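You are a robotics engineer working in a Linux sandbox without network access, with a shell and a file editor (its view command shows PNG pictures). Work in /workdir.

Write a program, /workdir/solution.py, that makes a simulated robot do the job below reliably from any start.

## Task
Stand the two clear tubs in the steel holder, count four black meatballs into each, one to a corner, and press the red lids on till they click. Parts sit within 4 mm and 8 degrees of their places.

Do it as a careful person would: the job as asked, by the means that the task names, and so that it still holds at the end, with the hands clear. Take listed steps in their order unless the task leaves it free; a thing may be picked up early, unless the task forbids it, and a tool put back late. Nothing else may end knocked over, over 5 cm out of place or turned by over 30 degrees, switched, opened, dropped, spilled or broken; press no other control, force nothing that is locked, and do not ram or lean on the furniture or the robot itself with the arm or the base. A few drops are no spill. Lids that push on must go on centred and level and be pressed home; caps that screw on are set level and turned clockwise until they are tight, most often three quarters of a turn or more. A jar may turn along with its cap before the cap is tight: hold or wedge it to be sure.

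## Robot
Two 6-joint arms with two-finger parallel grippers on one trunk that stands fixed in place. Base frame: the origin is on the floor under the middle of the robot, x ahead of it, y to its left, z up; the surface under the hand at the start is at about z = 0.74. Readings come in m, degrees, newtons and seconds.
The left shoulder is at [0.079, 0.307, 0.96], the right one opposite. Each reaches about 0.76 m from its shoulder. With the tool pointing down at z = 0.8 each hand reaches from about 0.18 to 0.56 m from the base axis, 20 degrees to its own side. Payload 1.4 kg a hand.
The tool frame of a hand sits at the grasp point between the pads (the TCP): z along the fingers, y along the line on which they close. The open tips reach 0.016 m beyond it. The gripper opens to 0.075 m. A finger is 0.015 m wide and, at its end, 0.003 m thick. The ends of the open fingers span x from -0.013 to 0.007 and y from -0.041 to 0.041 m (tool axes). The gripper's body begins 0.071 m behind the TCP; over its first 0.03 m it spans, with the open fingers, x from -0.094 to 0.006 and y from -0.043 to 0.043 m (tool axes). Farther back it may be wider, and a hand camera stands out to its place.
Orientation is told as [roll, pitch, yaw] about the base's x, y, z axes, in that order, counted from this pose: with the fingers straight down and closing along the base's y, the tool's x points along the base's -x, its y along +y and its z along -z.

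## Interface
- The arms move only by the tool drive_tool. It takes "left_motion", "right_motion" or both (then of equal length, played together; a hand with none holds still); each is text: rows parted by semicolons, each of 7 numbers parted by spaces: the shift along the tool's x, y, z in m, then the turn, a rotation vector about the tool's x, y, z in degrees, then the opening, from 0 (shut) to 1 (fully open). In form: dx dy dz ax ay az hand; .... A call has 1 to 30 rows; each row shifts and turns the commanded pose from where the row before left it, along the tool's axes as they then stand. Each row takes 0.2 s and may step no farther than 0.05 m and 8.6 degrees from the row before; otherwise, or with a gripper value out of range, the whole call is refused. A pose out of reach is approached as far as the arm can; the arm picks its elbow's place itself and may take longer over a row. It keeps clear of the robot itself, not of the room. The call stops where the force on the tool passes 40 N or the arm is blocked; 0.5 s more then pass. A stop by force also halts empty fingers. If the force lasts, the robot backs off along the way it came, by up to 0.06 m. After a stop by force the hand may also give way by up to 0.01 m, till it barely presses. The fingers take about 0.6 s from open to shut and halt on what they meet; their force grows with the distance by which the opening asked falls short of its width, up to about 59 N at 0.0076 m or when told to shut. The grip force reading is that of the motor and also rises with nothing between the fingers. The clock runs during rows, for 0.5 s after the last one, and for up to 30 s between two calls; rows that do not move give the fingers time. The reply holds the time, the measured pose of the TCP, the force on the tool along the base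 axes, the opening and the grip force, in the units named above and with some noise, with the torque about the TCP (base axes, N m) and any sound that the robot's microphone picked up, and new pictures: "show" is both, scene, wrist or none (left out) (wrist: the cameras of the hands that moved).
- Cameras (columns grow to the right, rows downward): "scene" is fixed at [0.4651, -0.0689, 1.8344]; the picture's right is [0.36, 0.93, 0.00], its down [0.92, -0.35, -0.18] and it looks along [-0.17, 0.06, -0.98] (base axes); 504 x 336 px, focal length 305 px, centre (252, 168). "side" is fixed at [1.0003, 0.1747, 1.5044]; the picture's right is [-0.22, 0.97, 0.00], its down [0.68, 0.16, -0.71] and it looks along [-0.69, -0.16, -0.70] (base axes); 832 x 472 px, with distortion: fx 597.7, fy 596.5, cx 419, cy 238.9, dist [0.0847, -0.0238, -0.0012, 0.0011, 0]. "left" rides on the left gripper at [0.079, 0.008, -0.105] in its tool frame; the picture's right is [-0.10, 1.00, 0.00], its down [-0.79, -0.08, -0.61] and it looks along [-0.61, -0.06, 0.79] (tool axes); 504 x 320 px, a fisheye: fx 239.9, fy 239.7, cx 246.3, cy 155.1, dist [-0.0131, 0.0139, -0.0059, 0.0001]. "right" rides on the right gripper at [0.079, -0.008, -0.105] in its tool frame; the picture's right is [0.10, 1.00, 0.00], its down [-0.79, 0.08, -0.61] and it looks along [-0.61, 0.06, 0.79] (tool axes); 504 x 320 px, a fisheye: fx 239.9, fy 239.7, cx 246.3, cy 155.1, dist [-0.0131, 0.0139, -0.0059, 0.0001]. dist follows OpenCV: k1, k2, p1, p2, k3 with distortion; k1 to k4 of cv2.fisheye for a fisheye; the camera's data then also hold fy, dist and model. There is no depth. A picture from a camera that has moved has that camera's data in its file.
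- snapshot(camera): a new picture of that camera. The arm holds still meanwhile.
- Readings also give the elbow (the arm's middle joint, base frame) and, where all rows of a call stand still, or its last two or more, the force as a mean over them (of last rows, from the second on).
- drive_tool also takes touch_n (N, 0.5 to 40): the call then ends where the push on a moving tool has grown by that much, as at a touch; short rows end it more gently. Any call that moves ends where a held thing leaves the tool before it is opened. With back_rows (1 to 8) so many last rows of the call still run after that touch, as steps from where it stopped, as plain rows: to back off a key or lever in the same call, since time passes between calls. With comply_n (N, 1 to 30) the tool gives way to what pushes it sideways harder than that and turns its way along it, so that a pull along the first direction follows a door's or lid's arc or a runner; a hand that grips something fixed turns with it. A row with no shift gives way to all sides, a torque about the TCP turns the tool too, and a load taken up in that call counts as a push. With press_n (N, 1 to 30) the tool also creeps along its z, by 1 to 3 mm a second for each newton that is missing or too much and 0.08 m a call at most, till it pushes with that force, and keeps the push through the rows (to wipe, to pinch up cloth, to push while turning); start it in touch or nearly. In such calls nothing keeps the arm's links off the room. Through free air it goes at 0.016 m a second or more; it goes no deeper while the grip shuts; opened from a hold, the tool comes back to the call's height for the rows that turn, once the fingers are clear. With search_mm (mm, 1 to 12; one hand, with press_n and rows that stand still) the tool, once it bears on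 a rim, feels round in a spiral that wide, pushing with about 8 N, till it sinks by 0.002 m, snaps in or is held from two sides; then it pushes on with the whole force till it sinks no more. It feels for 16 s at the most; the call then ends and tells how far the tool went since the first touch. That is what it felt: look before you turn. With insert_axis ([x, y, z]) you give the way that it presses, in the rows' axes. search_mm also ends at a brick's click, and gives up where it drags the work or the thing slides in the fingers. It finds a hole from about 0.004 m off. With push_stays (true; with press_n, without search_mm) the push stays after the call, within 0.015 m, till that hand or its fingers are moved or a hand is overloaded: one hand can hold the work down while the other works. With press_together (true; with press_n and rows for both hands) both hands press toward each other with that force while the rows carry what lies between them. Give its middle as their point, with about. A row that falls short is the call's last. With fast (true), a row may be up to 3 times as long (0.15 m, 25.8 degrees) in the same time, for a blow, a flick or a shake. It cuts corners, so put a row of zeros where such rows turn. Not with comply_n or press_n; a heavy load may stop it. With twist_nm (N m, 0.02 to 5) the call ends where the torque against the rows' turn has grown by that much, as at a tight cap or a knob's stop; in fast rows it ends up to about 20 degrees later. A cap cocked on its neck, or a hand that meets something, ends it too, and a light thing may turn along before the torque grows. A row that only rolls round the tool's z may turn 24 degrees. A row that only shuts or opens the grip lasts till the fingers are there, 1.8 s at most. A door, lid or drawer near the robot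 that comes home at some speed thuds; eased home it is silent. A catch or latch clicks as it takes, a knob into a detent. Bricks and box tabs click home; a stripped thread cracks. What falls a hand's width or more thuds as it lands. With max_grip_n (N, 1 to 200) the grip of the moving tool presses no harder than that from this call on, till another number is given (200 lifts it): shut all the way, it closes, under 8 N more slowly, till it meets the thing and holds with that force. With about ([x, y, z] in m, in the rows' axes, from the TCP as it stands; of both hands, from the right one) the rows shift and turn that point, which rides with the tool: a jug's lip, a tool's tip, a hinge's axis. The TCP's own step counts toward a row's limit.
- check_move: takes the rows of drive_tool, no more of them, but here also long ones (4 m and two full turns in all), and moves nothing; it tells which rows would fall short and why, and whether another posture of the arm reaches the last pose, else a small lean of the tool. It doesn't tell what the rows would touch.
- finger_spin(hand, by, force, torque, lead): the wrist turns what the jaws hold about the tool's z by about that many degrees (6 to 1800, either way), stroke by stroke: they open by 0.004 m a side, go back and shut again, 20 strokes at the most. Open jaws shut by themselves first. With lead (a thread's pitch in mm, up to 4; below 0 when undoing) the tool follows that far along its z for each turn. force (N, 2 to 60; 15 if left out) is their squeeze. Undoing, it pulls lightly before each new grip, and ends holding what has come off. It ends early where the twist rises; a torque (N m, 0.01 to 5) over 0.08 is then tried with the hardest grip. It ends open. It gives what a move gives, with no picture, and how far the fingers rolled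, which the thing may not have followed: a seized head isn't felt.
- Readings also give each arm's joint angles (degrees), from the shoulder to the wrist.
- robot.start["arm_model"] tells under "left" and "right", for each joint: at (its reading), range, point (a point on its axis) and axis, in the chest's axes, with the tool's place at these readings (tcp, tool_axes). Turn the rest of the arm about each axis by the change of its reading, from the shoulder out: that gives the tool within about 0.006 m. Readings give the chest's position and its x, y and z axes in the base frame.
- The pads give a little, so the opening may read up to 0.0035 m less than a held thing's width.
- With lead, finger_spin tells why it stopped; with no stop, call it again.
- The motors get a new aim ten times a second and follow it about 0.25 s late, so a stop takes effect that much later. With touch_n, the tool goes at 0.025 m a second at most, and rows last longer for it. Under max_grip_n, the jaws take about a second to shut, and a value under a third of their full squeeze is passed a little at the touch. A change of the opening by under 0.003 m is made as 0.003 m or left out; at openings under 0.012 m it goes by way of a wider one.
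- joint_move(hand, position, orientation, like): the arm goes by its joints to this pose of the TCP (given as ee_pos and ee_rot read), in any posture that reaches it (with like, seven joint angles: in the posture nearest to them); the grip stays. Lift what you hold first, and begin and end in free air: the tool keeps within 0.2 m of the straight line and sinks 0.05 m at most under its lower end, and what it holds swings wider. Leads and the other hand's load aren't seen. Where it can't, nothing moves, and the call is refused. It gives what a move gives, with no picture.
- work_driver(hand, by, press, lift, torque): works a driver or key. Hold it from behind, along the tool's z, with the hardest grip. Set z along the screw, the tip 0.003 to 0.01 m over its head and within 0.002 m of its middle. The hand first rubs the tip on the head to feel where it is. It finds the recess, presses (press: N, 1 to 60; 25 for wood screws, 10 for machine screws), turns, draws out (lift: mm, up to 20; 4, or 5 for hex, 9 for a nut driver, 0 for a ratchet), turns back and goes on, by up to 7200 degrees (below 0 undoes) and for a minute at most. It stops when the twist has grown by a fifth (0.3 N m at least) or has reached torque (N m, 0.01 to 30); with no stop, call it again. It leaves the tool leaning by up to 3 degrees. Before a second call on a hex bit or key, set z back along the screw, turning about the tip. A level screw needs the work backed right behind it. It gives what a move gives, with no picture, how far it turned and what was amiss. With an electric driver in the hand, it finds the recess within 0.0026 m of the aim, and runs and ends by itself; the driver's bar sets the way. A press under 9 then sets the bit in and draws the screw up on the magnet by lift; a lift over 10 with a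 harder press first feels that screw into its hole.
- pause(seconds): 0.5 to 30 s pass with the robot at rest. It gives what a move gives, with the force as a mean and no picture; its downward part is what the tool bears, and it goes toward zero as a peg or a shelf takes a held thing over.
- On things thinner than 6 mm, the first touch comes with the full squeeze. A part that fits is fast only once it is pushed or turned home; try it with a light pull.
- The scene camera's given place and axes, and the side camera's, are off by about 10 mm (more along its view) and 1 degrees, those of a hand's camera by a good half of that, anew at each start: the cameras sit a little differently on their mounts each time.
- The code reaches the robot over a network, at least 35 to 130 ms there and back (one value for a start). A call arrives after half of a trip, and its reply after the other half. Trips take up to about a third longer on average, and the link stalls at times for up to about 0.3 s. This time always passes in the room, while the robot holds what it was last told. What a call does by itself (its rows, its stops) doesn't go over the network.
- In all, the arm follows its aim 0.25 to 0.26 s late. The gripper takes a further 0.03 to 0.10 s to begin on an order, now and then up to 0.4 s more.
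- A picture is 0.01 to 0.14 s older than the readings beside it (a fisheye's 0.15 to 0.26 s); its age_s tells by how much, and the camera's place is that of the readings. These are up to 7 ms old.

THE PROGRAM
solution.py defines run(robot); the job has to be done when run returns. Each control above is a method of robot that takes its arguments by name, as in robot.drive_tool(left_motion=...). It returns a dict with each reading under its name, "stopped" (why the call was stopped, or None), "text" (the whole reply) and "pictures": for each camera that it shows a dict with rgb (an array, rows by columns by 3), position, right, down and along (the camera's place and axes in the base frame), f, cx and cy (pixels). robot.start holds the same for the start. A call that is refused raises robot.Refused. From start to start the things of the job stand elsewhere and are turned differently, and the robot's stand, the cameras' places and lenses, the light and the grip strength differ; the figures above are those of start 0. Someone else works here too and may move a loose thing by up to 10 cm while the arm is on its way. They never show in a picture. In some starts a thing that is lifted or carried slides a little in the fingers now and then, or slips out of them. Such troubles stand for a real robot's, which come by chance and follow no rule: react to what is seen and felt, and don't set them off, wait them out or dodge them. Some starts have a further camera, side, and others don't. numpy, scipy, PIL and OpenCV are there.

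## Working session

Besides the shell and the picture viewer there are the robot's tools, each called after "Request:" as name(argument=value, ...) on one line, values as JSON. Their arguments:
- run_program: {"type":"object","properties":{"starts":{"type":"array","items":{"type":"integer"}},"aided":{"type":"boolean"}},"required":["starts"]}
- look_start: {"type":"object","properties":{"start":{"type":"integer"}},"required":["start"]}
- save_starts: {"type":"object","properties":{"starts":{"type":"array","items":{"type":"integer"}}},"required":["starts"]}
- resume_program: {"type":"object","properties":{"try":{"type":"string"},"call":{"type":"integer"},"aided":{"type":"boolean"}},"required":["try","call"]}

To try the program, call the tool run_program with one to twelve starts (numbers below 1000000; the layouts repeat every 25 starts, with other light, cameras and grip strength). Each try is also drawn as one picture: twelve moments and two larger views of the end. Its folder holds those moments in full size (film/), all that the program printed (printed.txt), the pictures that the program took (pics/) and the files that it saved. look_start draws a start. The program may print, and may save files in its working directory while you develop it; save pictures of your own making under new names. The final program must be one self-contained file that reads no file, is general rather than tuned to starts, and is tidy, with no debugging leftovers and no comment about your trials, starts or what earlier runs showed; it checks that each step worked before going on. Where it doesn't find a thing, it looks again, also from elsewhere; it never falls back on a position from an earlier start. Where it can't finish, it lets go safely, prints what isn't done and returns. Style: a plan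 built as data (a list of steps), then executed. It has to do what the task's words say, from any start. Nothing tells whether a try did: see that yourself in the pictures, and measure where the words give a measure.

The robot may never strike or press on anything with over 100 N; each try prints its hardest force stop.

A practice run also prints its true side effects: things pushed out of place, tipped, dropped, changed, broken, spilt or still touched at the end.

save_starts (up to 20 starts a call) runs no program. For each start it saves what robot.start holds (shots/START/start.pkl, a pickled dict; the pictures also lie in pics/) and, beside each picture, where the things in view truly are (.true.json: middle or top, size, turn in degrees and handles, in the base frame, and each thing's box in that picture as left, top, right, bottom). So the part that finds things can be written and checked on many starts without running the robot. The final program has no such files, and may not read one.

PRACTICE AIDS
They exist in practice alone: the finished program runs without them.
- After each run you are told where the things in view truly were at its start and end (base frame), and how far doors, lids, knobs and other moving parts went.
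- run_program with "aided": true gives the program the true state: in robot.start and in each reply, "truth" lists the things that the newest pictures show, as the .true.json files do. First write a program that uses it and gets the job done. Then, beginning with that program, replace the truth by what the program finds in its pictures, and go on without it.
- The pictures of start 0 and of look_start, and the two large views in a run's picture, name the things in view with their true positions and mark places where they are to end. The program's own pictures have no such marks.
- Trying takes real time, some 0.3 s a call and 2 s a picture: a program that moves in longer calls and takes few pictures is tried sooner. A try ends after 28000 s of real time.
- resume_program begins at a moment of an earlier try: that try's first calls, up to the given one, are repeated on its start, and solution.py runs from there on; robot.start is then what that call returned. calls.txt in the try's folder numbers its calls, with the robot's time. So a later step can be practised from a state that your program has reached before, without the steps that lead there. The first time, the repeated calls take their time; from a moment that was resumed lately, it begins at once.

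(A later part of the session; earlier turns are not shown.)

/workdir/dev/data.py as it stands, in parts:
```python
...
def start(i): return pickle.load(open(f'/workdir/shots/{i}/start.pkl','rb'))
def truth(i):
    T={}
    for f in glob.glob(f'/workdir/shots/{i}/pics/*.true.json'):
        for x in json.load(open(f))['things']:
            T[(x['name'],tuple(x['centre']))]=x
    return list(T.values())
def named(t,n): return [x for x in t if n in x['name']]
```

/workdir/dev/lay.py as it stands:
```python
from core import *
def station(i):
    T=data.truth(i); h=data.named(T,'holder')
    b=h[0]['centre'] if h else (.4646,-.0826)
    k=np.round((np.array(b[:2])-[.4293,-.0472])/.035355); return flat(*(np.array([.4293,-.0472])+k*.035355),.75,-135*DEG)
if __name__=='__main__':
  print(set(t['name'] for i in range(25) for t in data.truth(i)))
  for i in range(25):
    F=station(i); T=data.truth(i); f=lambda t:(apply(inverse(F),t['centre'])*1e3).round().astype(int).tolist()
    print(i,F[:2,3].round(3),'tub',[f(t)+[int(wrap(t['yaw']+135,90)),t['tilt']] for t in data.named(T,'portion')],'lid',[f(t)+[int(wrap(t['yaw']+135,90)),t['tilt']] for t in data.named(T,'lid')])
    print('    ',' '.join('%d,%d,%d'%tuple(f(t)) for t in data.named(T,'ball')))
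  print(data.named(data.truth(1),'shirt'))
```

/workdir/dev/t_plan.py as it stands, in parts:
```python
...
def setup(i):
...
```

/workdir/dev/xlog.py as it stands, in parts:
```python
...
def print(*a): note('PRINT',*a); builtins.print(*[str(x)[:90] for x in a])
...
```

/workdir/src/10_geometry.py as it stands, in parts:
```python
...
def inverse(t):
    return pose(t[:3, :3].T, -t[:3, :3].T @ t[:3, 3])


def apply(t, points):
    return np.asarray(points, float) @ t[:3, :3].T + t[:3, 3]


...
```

```bash
cd /workdir/runs; p(){ awk -F'[][]' -v a=$2 -v b=$3 '$2>=a && $2<=b' 015_start$1/notes.txt | cut -c1-210; echo; }; p 308 158 183; p 310 130 241
```

```text
[158]   travel 1 [454, 67, 268] [-0.   0.3 -0.1  0.1  0.1 -0.2]
[159]   travel 1 [17, -99, 178] [-0.1 -0.4  0.9 -0.7  0.4 -0.1]
[159] look l 0.81/125 local [-0.1 -0.3 -0.1 -0.   0.  -0. ] 
[160]   fingers 30.0 -> 30.1 0.0N
[161]   fingers 75.0 -> 75.0 0.0N
[161] mount True
[161] look l 0.81/121 local [ 1.4  0.1 -1.3 -0.  -0.1 -0.2] 
[162]   travel 1 [-75, -88, 131] [-0.   0.1 -0.1 -0.2 -0.2 -0.1]
[162] look l 0.80/158 local [-0.9 -1.4 -1.1  0.   0.2 -0.1] 
[163]   travel 1 [75, -66, 106] [ 0.1  0.   0.4 -0.   0.5  0.2]
[163] look l 0.76/166 local [-0.1  0.1 -1.7  0.   0.2  0.1] 
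[163] grasp left ball [-175, 26, 3] cost 16.9 open 43 lean 46 yaw -165
[164]   fingers 43.0 -> 43.1 0.1N
[165]   travel 1 [-176, 16, 59] [ 0.3 -0.7  0.5 -0.6 -0.1 -0.1]
[165] look l 0.66/99 local [ 0.2 -0.6 -0.6 -0.   0.3 -0.2] 
[165]   shown ['ball 2.16 err [-0.4  1.   2. ]']
[165] grasp left ball [-173, 26, 3] cost 14.9 open 43 lean 46 yaw -165
[166]   glide [ 0.5 -0.3 -2.3  0.1  0.2  0.1] F [ 0.2 -0.8 -0.1]
[166] look l 0.62/107 local [ 0.5  1.5 -0.6  0.2  0.3 -0.1] 
[166]   shown ['ball 2.09 err [ 1.2 -1.1  2. ]']
[167]   trim 1 True [-0.5  0.   0.3  1.2  0.  -0.3]
[168]   glide [ 0.8 -1.4 -4.8 -0.3 -0.4 -0.1] F [ 0.8 -3.2  0.4]
[170]   trim 2 True [ 0.1 -1.5 -1.7 -0.6 -0.6 -0. ]
[171]   fingers 0.0 -> 26.7 9.7N
[171] look l 0.60/86 local [-1.   1.   1.8  0.3  0.2  0.1] held err [ 0.2 -4.4  1. ] in [ 1.8  0.3 12.5]
[172]   glide [ 0.3 -0.3  3.   0.1 -0.3  0.1] F [-0.9  2.  -0.9]
[173]   travel 1 [66, 12, 69] [-0.1 -0.5 -0.8 -0.2  0.1 -0.1]
[173] look l 0.74/178 local [-1.1  1.   0.5  0.  -0.3 -0.1] held err [-0.2 -4.5  1.9] in [ 1.8  0.3 12.5]
[174]   glide [-0.3  0.9 -0.2  0.3  0.   0. ] F [ 0.4  0.4 -0.1]
[174] look l 0.71/190 local [-2.2 -0.3 -0.8  0.2 -0.3  0.1] held err [-0.2 -4.7  1.7] in [ 1.8  0.3 12.5]
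[180]   trim 6 True [ 0.2 -0.2  1.1 -0.   0.4 -0.4]
[181]   fingers 34.7 -> 34.1 0.0N
[182]   glide [ 0.2 -1.4  1.9 -0.3  0.  -0. ] F [-0.4  1.8  0.1]
[183]   travel 1 [50, -10, 95] [-0.1 -0.1  0.1  0.5  0.3  0.1]
[183] look l 0.74/156 local [-0.7  0.3  0.2 -0.1 -0.3 -0.2] 
[183] inspect err [ 0.4  0.6 -0.6] yaw 0.0 tilt 0.0/0 {0: [-0.8, -1.7], 1: [-0.5, -1.5], 2: [3.6, -1.1], 3: [0.3, -4.4]} [[16, 13, 13], [-17, 16, 15], [-14, -17, 15], [15, -18, 15]]
[183] ===== press the lid onto tub 1 cpu 92
[183] grasp right lid [203, 28, -1] cost 4.7 open 42 lean 9 yaw -86

[130]   travel 1 [459, 59, 265] [ 0.1 -0.2  0.1  0.3  0.  -0.2]
[131]   travel 1 [17, -98, 180] [-0.2  0.1  0.3 -0.2 -0.1 -0.1]
[131] look l 0.77/125 local [ 0.6  0.9 -3.7  0.4 -0.1  0.1] 
[132]   fingers 30.0 -> 29.9 0.2N
[133]   fingers 75.0 -> 75.1 0.0N
[133] mount True
[133] look l 0.75/121 local [ 1.6  0.3 -3.2 -0.1 -0.3 -0. ] 
[134]   travel 1 [-62, -82, 139] [ 0.1  0.2 -1.  -0.7 -0.3 -0.1]
[134] look l 0.76/149 local [ 0.1 -1.6 -3.3  0.1 -0.1  0.2] 
[135]   travel 1 [-40, -51, 122] [-0.1 -0.6 -0.  -0.5  0.   0.2]
[135] look l 0.85/112 local [ 0.3 -0.5 -1.  -0.2 -0.   0.4] 
[135] grasp left ball [-125, 60, 13] cost 10.4 open 43 lean 50 yaw 180
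[136]   fingers 43.0 -> 42.9 0.1N
[137]   travel 1 [-127, 51, 77] [ 0.1  0.3 -0.  -0.3 -0.1  0.1]
[138] look l 0.58/111 local [ 0.4  0.5 -0.5 -0.2  0.1 -0.6] 
[138] look l 0.58/111 local [ 0.4  0.5 -0.5 -0.2  0.1 -0.6] 
[138]   shown ['ball 1.93 err [-1.7 -0.1 -0. ]']
[138] grasp left ball [-130, 57, 13] cost 7.9 open 43 lean 46 yaw 180
[139]   glide [-0.6 -2.7 -2.9 -0.4  0.1  0.2] F [-1.4  4.5 -0.1]
[139] look l 0.55/130 local [-1.2  1.1  1.5 -0.1  0.2 -0.2] 
[139]   shown ['ball 2.07 err [-1.4 -1.9 -0. ]']
[144]   trim 5 True [ 0.  -0.2  0.5 -0.5 -0.6 -0. ]
[145]   glide [ 0.1 -4.2 -2.4 -0.7 -0.1  0.2] F [-1.   3.8 -1.2]
[146]   trim 1 True [ 0.3 -0.6 -1.2  0.1 -0.2 -0.1]
[147]   fingers 0.0 -> 25.8 3.3N
[148] look l UNPLACED local [0. 0. 0. 0. 0. 0.] held err [ 2.1  0.6 -1. ] in [-0.1 -2.1 10.5]
[148] look l UNPLACED local [0. 0. 0. 0. 0. 0.] held err [ 2.1  0.6 -1. ] in [-0.1 -2.1 10.5]
[149]   glide [ 0.2  0.4  0.5 -0.  -0.1 -0.1] F [-0.7  1.4 -0.1]
[150]   travel 1 [27, -8, 84] [ 0.1 -0.3  1.  -0.1  0.2 -0.2]
[150] look l 0.63/144 local [ 1.  -0.8 -1.7 -0.1  0.1 -0.2] held err [0.7 1.6 6.7] in [-0.1 -2.1 10.5]
[151]   glide [-0.3 -1.9 -3.9 -0.8  0.3  0.1] F [1.  0.3 0.6]
[152] look l UNPLACED local [0. 0. 0. 0. 0. 0.] held err [ 1.5 -0.8  7.5] in [-0.1 -2.1 10.5]
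[152] look l UNPLACED local [0. 0. 0. 0. 0. 0.] held err [ 1.5 -0.8  7.5] in [-0.1 -2.1 10.5]
[158]   trim 6 False [-0.3 -1.6 -3.9 -1.2 -0.3  0.5]
[159]   glide [-0.1  1.6  5.8  0.4  0.   0. ] F [ 0.4  1.4 -0.9]
[160]   glide [-0.  -1.5 -4.9 -0.6 -0.  -0.1] F [-0.1 -0.9  0.9]
[161] look l UNPLACED local [0. 0. 0. 0. 0. 0.] held err [3.2 0.2 8. ] in [-0.1 -2.1 10.5]
[161] look l UNPLACED local [0. 0. 0. 0. 0. 0.] held err [3.2 0.2 8. ] in [-0.1 -2.1 10.5]
[167]   trim 6 False [ 0.  -1.4 -3.4 -0.5 -0.2  0.1]
[168]   glide [ 0.   1.3  5.8  0.3 -0.  -0. ] F [-0.7 -0.6 -0.7]
[169]   glide [-0.1 -1.8 -3.4 -0.6  0.   0.1] F [-0.6 -0.1  2.7]
[170] look l UNPLACED local [0. 0. 0. 0. 0. 0.] held err [ 3.1 -0.9  6.5] in [-0.1 -2.1 10.5]
[170] look l UNPLACED local [0. 0. 0. 0. 0. 0.] held err [ 3.1 -0.9  6.5] in [-0.1 -2.1 10.5]
[176]   trim 6 False [-0.2 -2.2 -4.5 -0.8 -0.2  0.5]
[177]   glide [ 0.1  2.8  7.   0.7 -0.   0. ] F [ 0.4 -0.1 -0.8]
[178]   glide [-0.6 -0.1 -3.3 -0.2  0.1  0.3] F [-0.3 -1.1  1.5]
[179] look l UNPLACED local [0. 0. 0. 0. 0. 0.] held err [ 3.6 -1.2  6.5] in [-0.1 -2.1 10.5]
[179] look l UNPLACED local [0. 0. 0. 0. 0. 0.] held err [ 3.6 -1.2  6.5] in [-0.1 -2.1 10.5]
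[185]   trim 6 False [ 0.2 -1.4 -3.4 -0.7 -0.7  1.2]
[186]   glide [ 0.   1.9  6.1  0.5  0.  -0. ] F [-0.1  0.4 -0.5]
[187]   glide [ 0.2 -0.  -2.2 -0.  -0.   0. ] F [-0.3 -0.7  1.7]
[188] look l UNPLACED local [0. 0. 0. 0. 0. 0.] held err [ 3.5 -0.6  6.3] in [-0.1 -2.1 10.5]
[188] look l UNPLACED local [0. 0. 0. 0. 0. 0.] held err [ 3.5 -0.6  6.3] in [-0.1 -2.1 10.5]
[194]   trim 6 False [ 0.1 -0.7 -3.1 -0.1  0.3 -0.4]
[195]   fingers 33.8 -> 33.6 0.1N
[196]   glide [ 0.2  4.9  8.3  1.2 -0.  -0. ] F [-0.2 -1.3 -0.6]
[197]   travel 1 [41, -16, 86] [ 0.1 -0.4 -0.7 -0.1  0.   0.2]
[197] look l 0.63/165 local [-3.  -1.8 -1.5  0.3 -0.6  0.4] 
[197] inspect err [-0.7  0.6 -0.6] yaw 0.0 tilt 0.0/0 {0: [0.3, 0.9], 1: [1.5, 1.4], 2: [1.0, -0.9]} [[-14, -17, 14], [-16, 16, 15], [17, -15, 15]]
[197] ===== put ball 4 into tub 2 cpu 90
[197] grasp right ball [-68, 221, 3] cost 23.3 open 37 lean 46 yaw -135
[198]   travel 1 [-240, -604, 276] [ 0.   0.1 -0.2 -0.1 -0.1  0.6]
[199]   fingers 37.0 -> 36.5 0.1N
[200]   travel 1 [-64, 216, 66] [-0.   0.  -0.1  0.5 -0.  -0.1]
[200] look r 0.81/39 local [ 0.3 -0.7 -0.4  0.   0.1 -0.1] 
[200]   shown ['ball 2.09 err [-1.3  2.4 -0. ]']
[200] grasp right ball [-69, 222, 3] cost 18.1 open 37 lean 46 yaw -135
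[201]   glide [-2.   1.7  5.6  0.5  0.7 -0. ] F [ 0.8 -1.3  0.1]
[201] look r 0.73/61 local [-0.3  0.2  0.5  0.2  0.  -0.1] 
[201]   shown ['ball 1.76 err [ 8.2 -5.7 -0. ]']
[203]   trim 2 True [ 0.6 -0.5  1.7  1.4  1.2 -0.2]
[204]   glide [ 3.1 -3.9 -7.8 -0.8 -1.   0.1] F [ 1.  -0.7 -0.1]
[205]   glide [ 0.  -1.1 -1.2 -0.1 -0.2  0.1] F [ 0.4  0.6 -0.8]
[205] PRINT put ball 4 into tub 2: the fingers came down on the ball
[205] grasp right ball [-60, 214, 3] cost 77.4 open 43 lean 41 yaw -135
[206]   fingers 43.0 -> 42.6 0.1N
[207]   travel 1 [-60, 212, 75] [-0.   0.4  0.4  0.9  0.  -0.1]
[207] look r 0.72/42 local [ 0.2 -0.7  0.   0.1 -0.  -0.2] 
[207]   shown ['ball 2.17 err [ 0.9 -0.1 -0. ]']
[207] grasp right ball [-67, 219, 3] cost 36.6 open 37 lean 46 yaw -135
[208]   fingers 37.0 -> 36.5 0.0N
[209]   glide [-2.6  1.6  6.2  0.4  0.7  0. ] F [-1.5  0.9 -0.6]
[209] look r 0.72/63 local [ 0.9  1.   0.5  0.1  0.1 -0.1] 
[209]   shown ['ball 1.76 err [ 7.3 -5.5 -0. ]']
[211]   trim 2 True [ 0.2 -1.   1.6  1.1  0.5 -0.1]
[212]   glide [ 2.3 -4.9 -8.2 -0.9 -1.   0.2] F [-2.   1.7  1.7]
[213]   glide [-0.  -1.9 -4.3 -0.3 -0.4  0.1] F [-1.9  0.5 -0.6]
[213] PRINT put ball 4 into tub 2: the fingers came down on the ball
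[213] grasp right ball [-61, 214, 3] cost 77.7 open 43 lean 41 yaw -135
[214]   fingers 43.0 -> 42.6 0.0N
[215]   travel 1 [-60, 212, 76] [0.  0.6 0.3 0.9 0.3 0.1]
[215] look r 0.69/41 local [ 1.5 -0.5  0.3  0.1  0.  -0.2] 
[215]   shown ['ball 2.15 err [ 0.5  0.6 -0. ]']
[215] grasp right ball [-67, 220, 3] cost 34.2 open 37 lean 46 yaw -120
[216]   fingers 37.0 -> 36.5 0.1N
[217]   glide [-3.1  4.3 10.3  0.8  0.9 -0. ] F [-1.1  1.9  0.2]
[217] look r 0.73/70 local [ 1.5  0.6 -0.   0.1  0.2  0.1] 
[217]   shown ['ball 1.87 err [ 1.7  0.7 -0. ]']
[218]   trim 1 True [-0.2  1.   2.  -0.2  0.2 -0.1]
[219]   glide [ 2.  -1.  -6.4 -0.5 -0.5 -0. ] F [ 1.2 -0.1 -0.1]
[222]   trim 3 False [ 2.7 -2.1 -4.5 -1.1 -1.1  0.1]
[223]   fingers 0.0 -> 27.0 10.9N
[223] look r 0.79/54 local [ 0.8  2.2 -0.5  0.1  0.2 -0.1] held err [ 3.3 -1.4  0. ] in [6.7 1.1 9.3]
[224]   glide [-1.5  0.6  0.6  0.3  0.4 -0. ] F [ 0.4 -0.3  0.5]
[225]   travel 1 [68, 24, 74] [ 0.2 -0.5 -0.3 -0.4  0.2  0. ]
[225] look r 0.79/137 local [-1.2 -1.1  0.4 -0.3  0.   0.3] held err [ 7.3 -3.1  4. ] in [5.7 1.1 7.4]
[226]   glide [-3.8  4.6  5.7  0.8  1.1 -0.2] F [ 1.   0.1 -0.8]
[226] look r 0.84/137 local [-0.2 -0.3 -0.3 -0.1  0.4  0.3] held err [ 6.9 -2.8 -3.5] in [10.7  1.  12.3]
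[232]   trim 6 False [-0.4  0.1  1.8 -0.5  0.  -0.3]
[233]   glide [-0.   0.   0.4  0.1  0.1 -0. ] F [-0.3 -0.8  0.3]
[234]   glide [-1.   0.4  1.7  0.   0.3 -0.1] F [ 0.6 -0.1 -1.2]
[234] look r 0.83/132 local [-0.5  0.1 -0.2 -0.1  0.4  0.2] held err [ 7.5 -3.4 -1. ] in [9.  1.  9.7]
[235]   trim 1 True [-0.5  0.2  0.7  0.5 -0.4  0.6]
[236] look r 0.83/137 local [-0.4  0.2 -0.4 -0.1  0.4  0.2] held err [ 5.7 -2.9  3.2] in [5.2 1.1 7.9]
[238]   trim 2 True [ 0.4 -0.6  1.2  0.2 -0.2  0.4]
[239]   fingers 35.0 -> 35.1 0.0N
[240]   glide [-0.3 -0.3  0.3 -0.  -0.1  0. ] F [0.6 0.3 0.3]
[241]   travel 1 [37, 14, 96] [ 0.2 -0.1  0.1  0.1 -0.2  0.1]
[241] look r 0.78/169 local [-2.1 -0.1 -0.8  0.  -0.2  0. ] 
[241] inspect err [-0.7  0.6 -0.6] yaw 0.0 tilt 0.0/0 {0: [-0.3, 0.8], 1: [2.6, 1.0], 2: [1.9, -0.7], 3: [-2.8, 0.5]} [[-13, -16, 14], [-16, 16, 15], [13, 17, 15], [17, -15, 15]]
[241] ===== press the lid onto tub 1 cpu 100
[241] grasp right lid [163, -82, 0] cost 2.9 open 42 lean 19 yaw -90
```

```bash
cd /workdir/dev; cat t_plan.py; python - <<'E'
from core import *
from lay import station
for i in range(25):
    T=data.truth(i); F=station(i)
    B=[np.array(t['centre']) for t in data.named(T,'ball')]
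    d=[min(np.linalg.norm(b[:2]-[.079,s*.307]) for s in(1,-1)) for b in B]
    o=np.argsort(d)[::-1][:3]
    print(i,len(B),[(round(d[k],3),B[k].tolist(),(apply(inverse(F),B[k])*1e3).round().astype(int).tolist()) for k in o if d[k]>.6])
E
```

```text
from core import *
from lay import station
def setup(i):
    class R: start=data.start(i)
    W=Worker(R); F=station(i); B=W.bench=Bench(F)
    for a in W.arms: a.station=F; a.angles=PARKED.copy(); a.ready=True
    for t in data.truth(i):
        for k,n,dz in(('tub','portion',.0168),('lid','lid',.0123),('ball','ball',0)):
            if n in t['name']:
                c=apply(inverse(F),t['centre']); B.loose.append(Thing(k,flat(*c[:2],c[2]-dz,0 if k=='ball' else (t['yaw']+135)*DEG),2))
    return W,B
def txt(g):
    if not g: return 'NONE'
    t=g.thing.pose@g.hold; return '%s%.0f/%d'%(g.arm.hand[0],g.cost-2,np.arccos(min(1,-t[2,2]))/DEG)
if __name__=='__main__':
  for i in map(int,sys.argv[1:]):
    W,B=setup(i); out=[]
    for p in B.pockets:
        g=W.best_grasp([t for t in B.loose if t.kind=='tub'],W.arms,B.seat(p)); out.append(txt(g)); B.loose.remove(g.thing if g else [t for t in B.loose if t.kind=='tub'][0]); p.tub=Thing('tub',B.seat(p),2)
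    out.append('|')
    for p in B.pockets:
        for c in CORNERS:
            g=W.best_grasp([t for t in B.loose if t.kind=='ball'],W.arms,pose(None,p.cell(c))); out.append(txt(g))
            if g: B.loose.remove(g.thing)
    out.append('|')
    for p in B.pockets:
        g=W.best_grasp([t for t in B.loose if t.kind=='lid'],W.arms,p.rim()); out.append(txt(g))
        if g: B.loose.remove(g.thing); p.lid=Thing('lid',p.rim(),2)
    print(i,*out,flush=True)
0 8 [(np.float64(0.628), [0.646, -0.038, 0.752], [-160, 97, 2])]
1 8 [(np.float64(0.633), [0.68, -0.108, 0.753], [-134, 220, 3])]
2 8 []
3 8 []
4 8 []
5 8 [(np.float64(0.628), [0.686, -0.146, 0.753], [-162, 201, 3])]
6 8 []
7 8 []
8 8 [(np.float64(0.633), [0.64, -0.014, 0.751], [-172, 26, 1]), (np.float64(0.608), [0.67, -0.165, 0.764], [-87, 153, 14])]
9 8 []
10 8 [(np.float64(0.629), [0.703, -0.225, 0.753], [-68, 219, 3]), (np.float64(0.611), [0.674, -0.166, 0.764], [-89, 157, 14]), (np.float64(0.602), [0.631, -0.068, 0.763], [-128, 57, 13])]
11 8 [(np.float64(0.729), [0.751, -0.025, 0.753], [-143, 212, 3]), (np.float64(0.682), [0.728, -0.099, 0.751], [-75, 248, 1])]
12 8 []
13 8 [(np.float64(0.613), [0.662, -0.119, 0.764], [-14, 165, 14])]
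14 8 []
15 8 [(np.float64(0.684), [0.715, -0.055, 0.753], [-147, 208, 3]), (np.float64(0.614), [0.663, -0.116, 0.753], [-67, 214, 3])]
16 8 []
17 8 []
18 8 []
19 8 []
20 8 [(np.float64(0.638), [0.703, -0.173, 0.752], [-155, 182, 2])]
21 8 [(np.float64(0.624), [0.692, -0.19, 0.751], [-85, 237, 1])]
22 8 []
23 8 [(np.float64(0.676), [0.717, -0.084, 0.751], [-177, 129, 1]), (np.float64(0.648), [0.719, -0.207, 0.753], [-92, 218, 3])]
24 8 []
```

```bash
cd /workdir/dev; python - <<'E'
from t_plan import *
W,B=setup(11)
for a in W.arms:
    c=a.chain; print(a.hand,np.degrees(c.low),np.degrees(c.high),np.degrees(c.zero)); print(c.points,c.axes,c.tool,sep='\n')
print(data.start(11)['arm_model']['left']['range'])
print([t for t in data.truth(11) if 'shirt' in t['name']])
E
ls ../shots/11/pics
```

```text
right [-148.    -88.     21.76  -88.      2.   -118.  ] [173. 118. 175.  88. 178. 118.] [26.49  7.85 91.63 80.05 88.8  26.02]
[[ 0.06 -0.3   0.92]
 [ 0.08 -0.29  0.96]
 [ 0.11 -0.27  1.22]
 [ 0.34 -0.16  1.24]
 [ 0.37 -0.14  1.17]
 [ 0.34 -0.16  1.13]]
[[ 0.    0.    1.  ]
 [-0.45  0.9   0.  ]
 [-0.45  0.9   0.  ]
 [-0.45  0.9   0.  ]
 [-0.9  -0.45 -0.01]
 [-0.    0.02 -1.  ]]
[[-1.   -0.01 -0.    0.29]
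 [-0.01  1.    0.02 -0.16]
 [ 0.    0.02 -1.    1.  ]
 [ 0.    0.    0.    1.  ]]
left [-148.    -88.     21.76  -88.      2.   -118.  ] [173. 118. 175.  88. 178. 118.] [31.13 15.96 89.63 73.53 90.62 30.78]
[[0.06 0.3  0.92]
 [0.08 0.29 0.96]
 [0.14 0.25 1.21]
 [0.36 0.12 1.21]
 [0.39 0.1  1.13]
 [0.36 0.12 1.1 ]]
[[ 0.    0.   -1.  ]
 [ 0.52  0.86  0.  ]
 [ 0.52  0.86  0.  ]
 [ 0.52  0.86  0.  ]
 [ 0.86 -0.52  0.02]
 [-0.02 -0.    1.  ]]
[[-1.    0.01  0.02  0.32]
 [ 0.01  1.    0.    0.12]
 [-0.02  0.   -1.    0.96]
 [ 0.    0.    0.    1.  ]]
[[-148.0, 173.0], [-88.0, 118.0], [0.0, 0.0], [2.0, 175.0], [-88.0, 88.0], [2.0, 178.0], [-118.0, 118.0]]
[{'name': 'red t-shirt', 'centre': [0.703, 0.219, 0.784], 'corners': [[0.695, 0.317, 0.801], [0.589, 0.205, 0.743], [0.762, 0.069, 0.747], [0.834, 0.207, 0.742]], 'top_z': 0.884, 'own_corners': [[0.642, 0.146, 0.743], [0.697, 0.239, 0.742], [0.737, 0.07, 0.752], [0.612, 0.212, 0.741]], 'lies_open': 0.12, 'neck': [0.804, 0.274, 0.745], 'box': [242, 186, 330, 246]}]
000_left.json
000_left.png
000_left.true.json
000_right.json
000_right.png
000_right.true.json
000_scene.json
000_scene.png
000_scene.true.json
000_side.json
000_side.png
000_side.true.json
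```

View /workdir/shots/11/pics/000_scene.png

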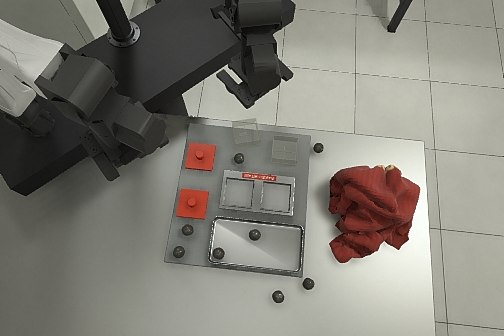

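```bash
cd /workdir/dev; cat show.py; python show.py 015_start310 200,201,152,226 1.5
```

```text
import sys,pickle,numpy as np,cv2
run=sys.argv[1]; calls=sys.argv[2].split(','); sc=float(sys.argv[3]) if len(sys.argv)>3 else 1.5
crop=eval(sys.argv[4]) if len(sys.argv)>4 else None
LOG,LOOKS=pickle.load(open(f'/workdir/runs/{run}/log.pkl','rb'))
ims=[]
for c in calls:
    for n,p in LOG[int(c)][2].get('pictures',{}).items():
        im=np.array(p['rgb'])[:,:,::-1]
        im=cv2.resize(im,(504,320)) if im.shape[0]!=320 else im
        if crop: im=im[crop[1]:crop[3],crop[0]:crop[2]]
        im=cv2.resize(im,None,fx=sc,fy=sc,interpolation=cv2.INTER_CUBIC); cv2.putText(im,c,(5,20),0,.7,(0,255,0),2); ims.append(im)
w=max(1,min(len(ims),int(1550/ims[0].shape[1])))
while len(ims)%w: ims.append(ims[0]*0)
cv2.imwrite('/tmp/show.png',np.vstack([np.hstack(ims[i:i+w]) for i in range(0,len(ims),w)]))
```

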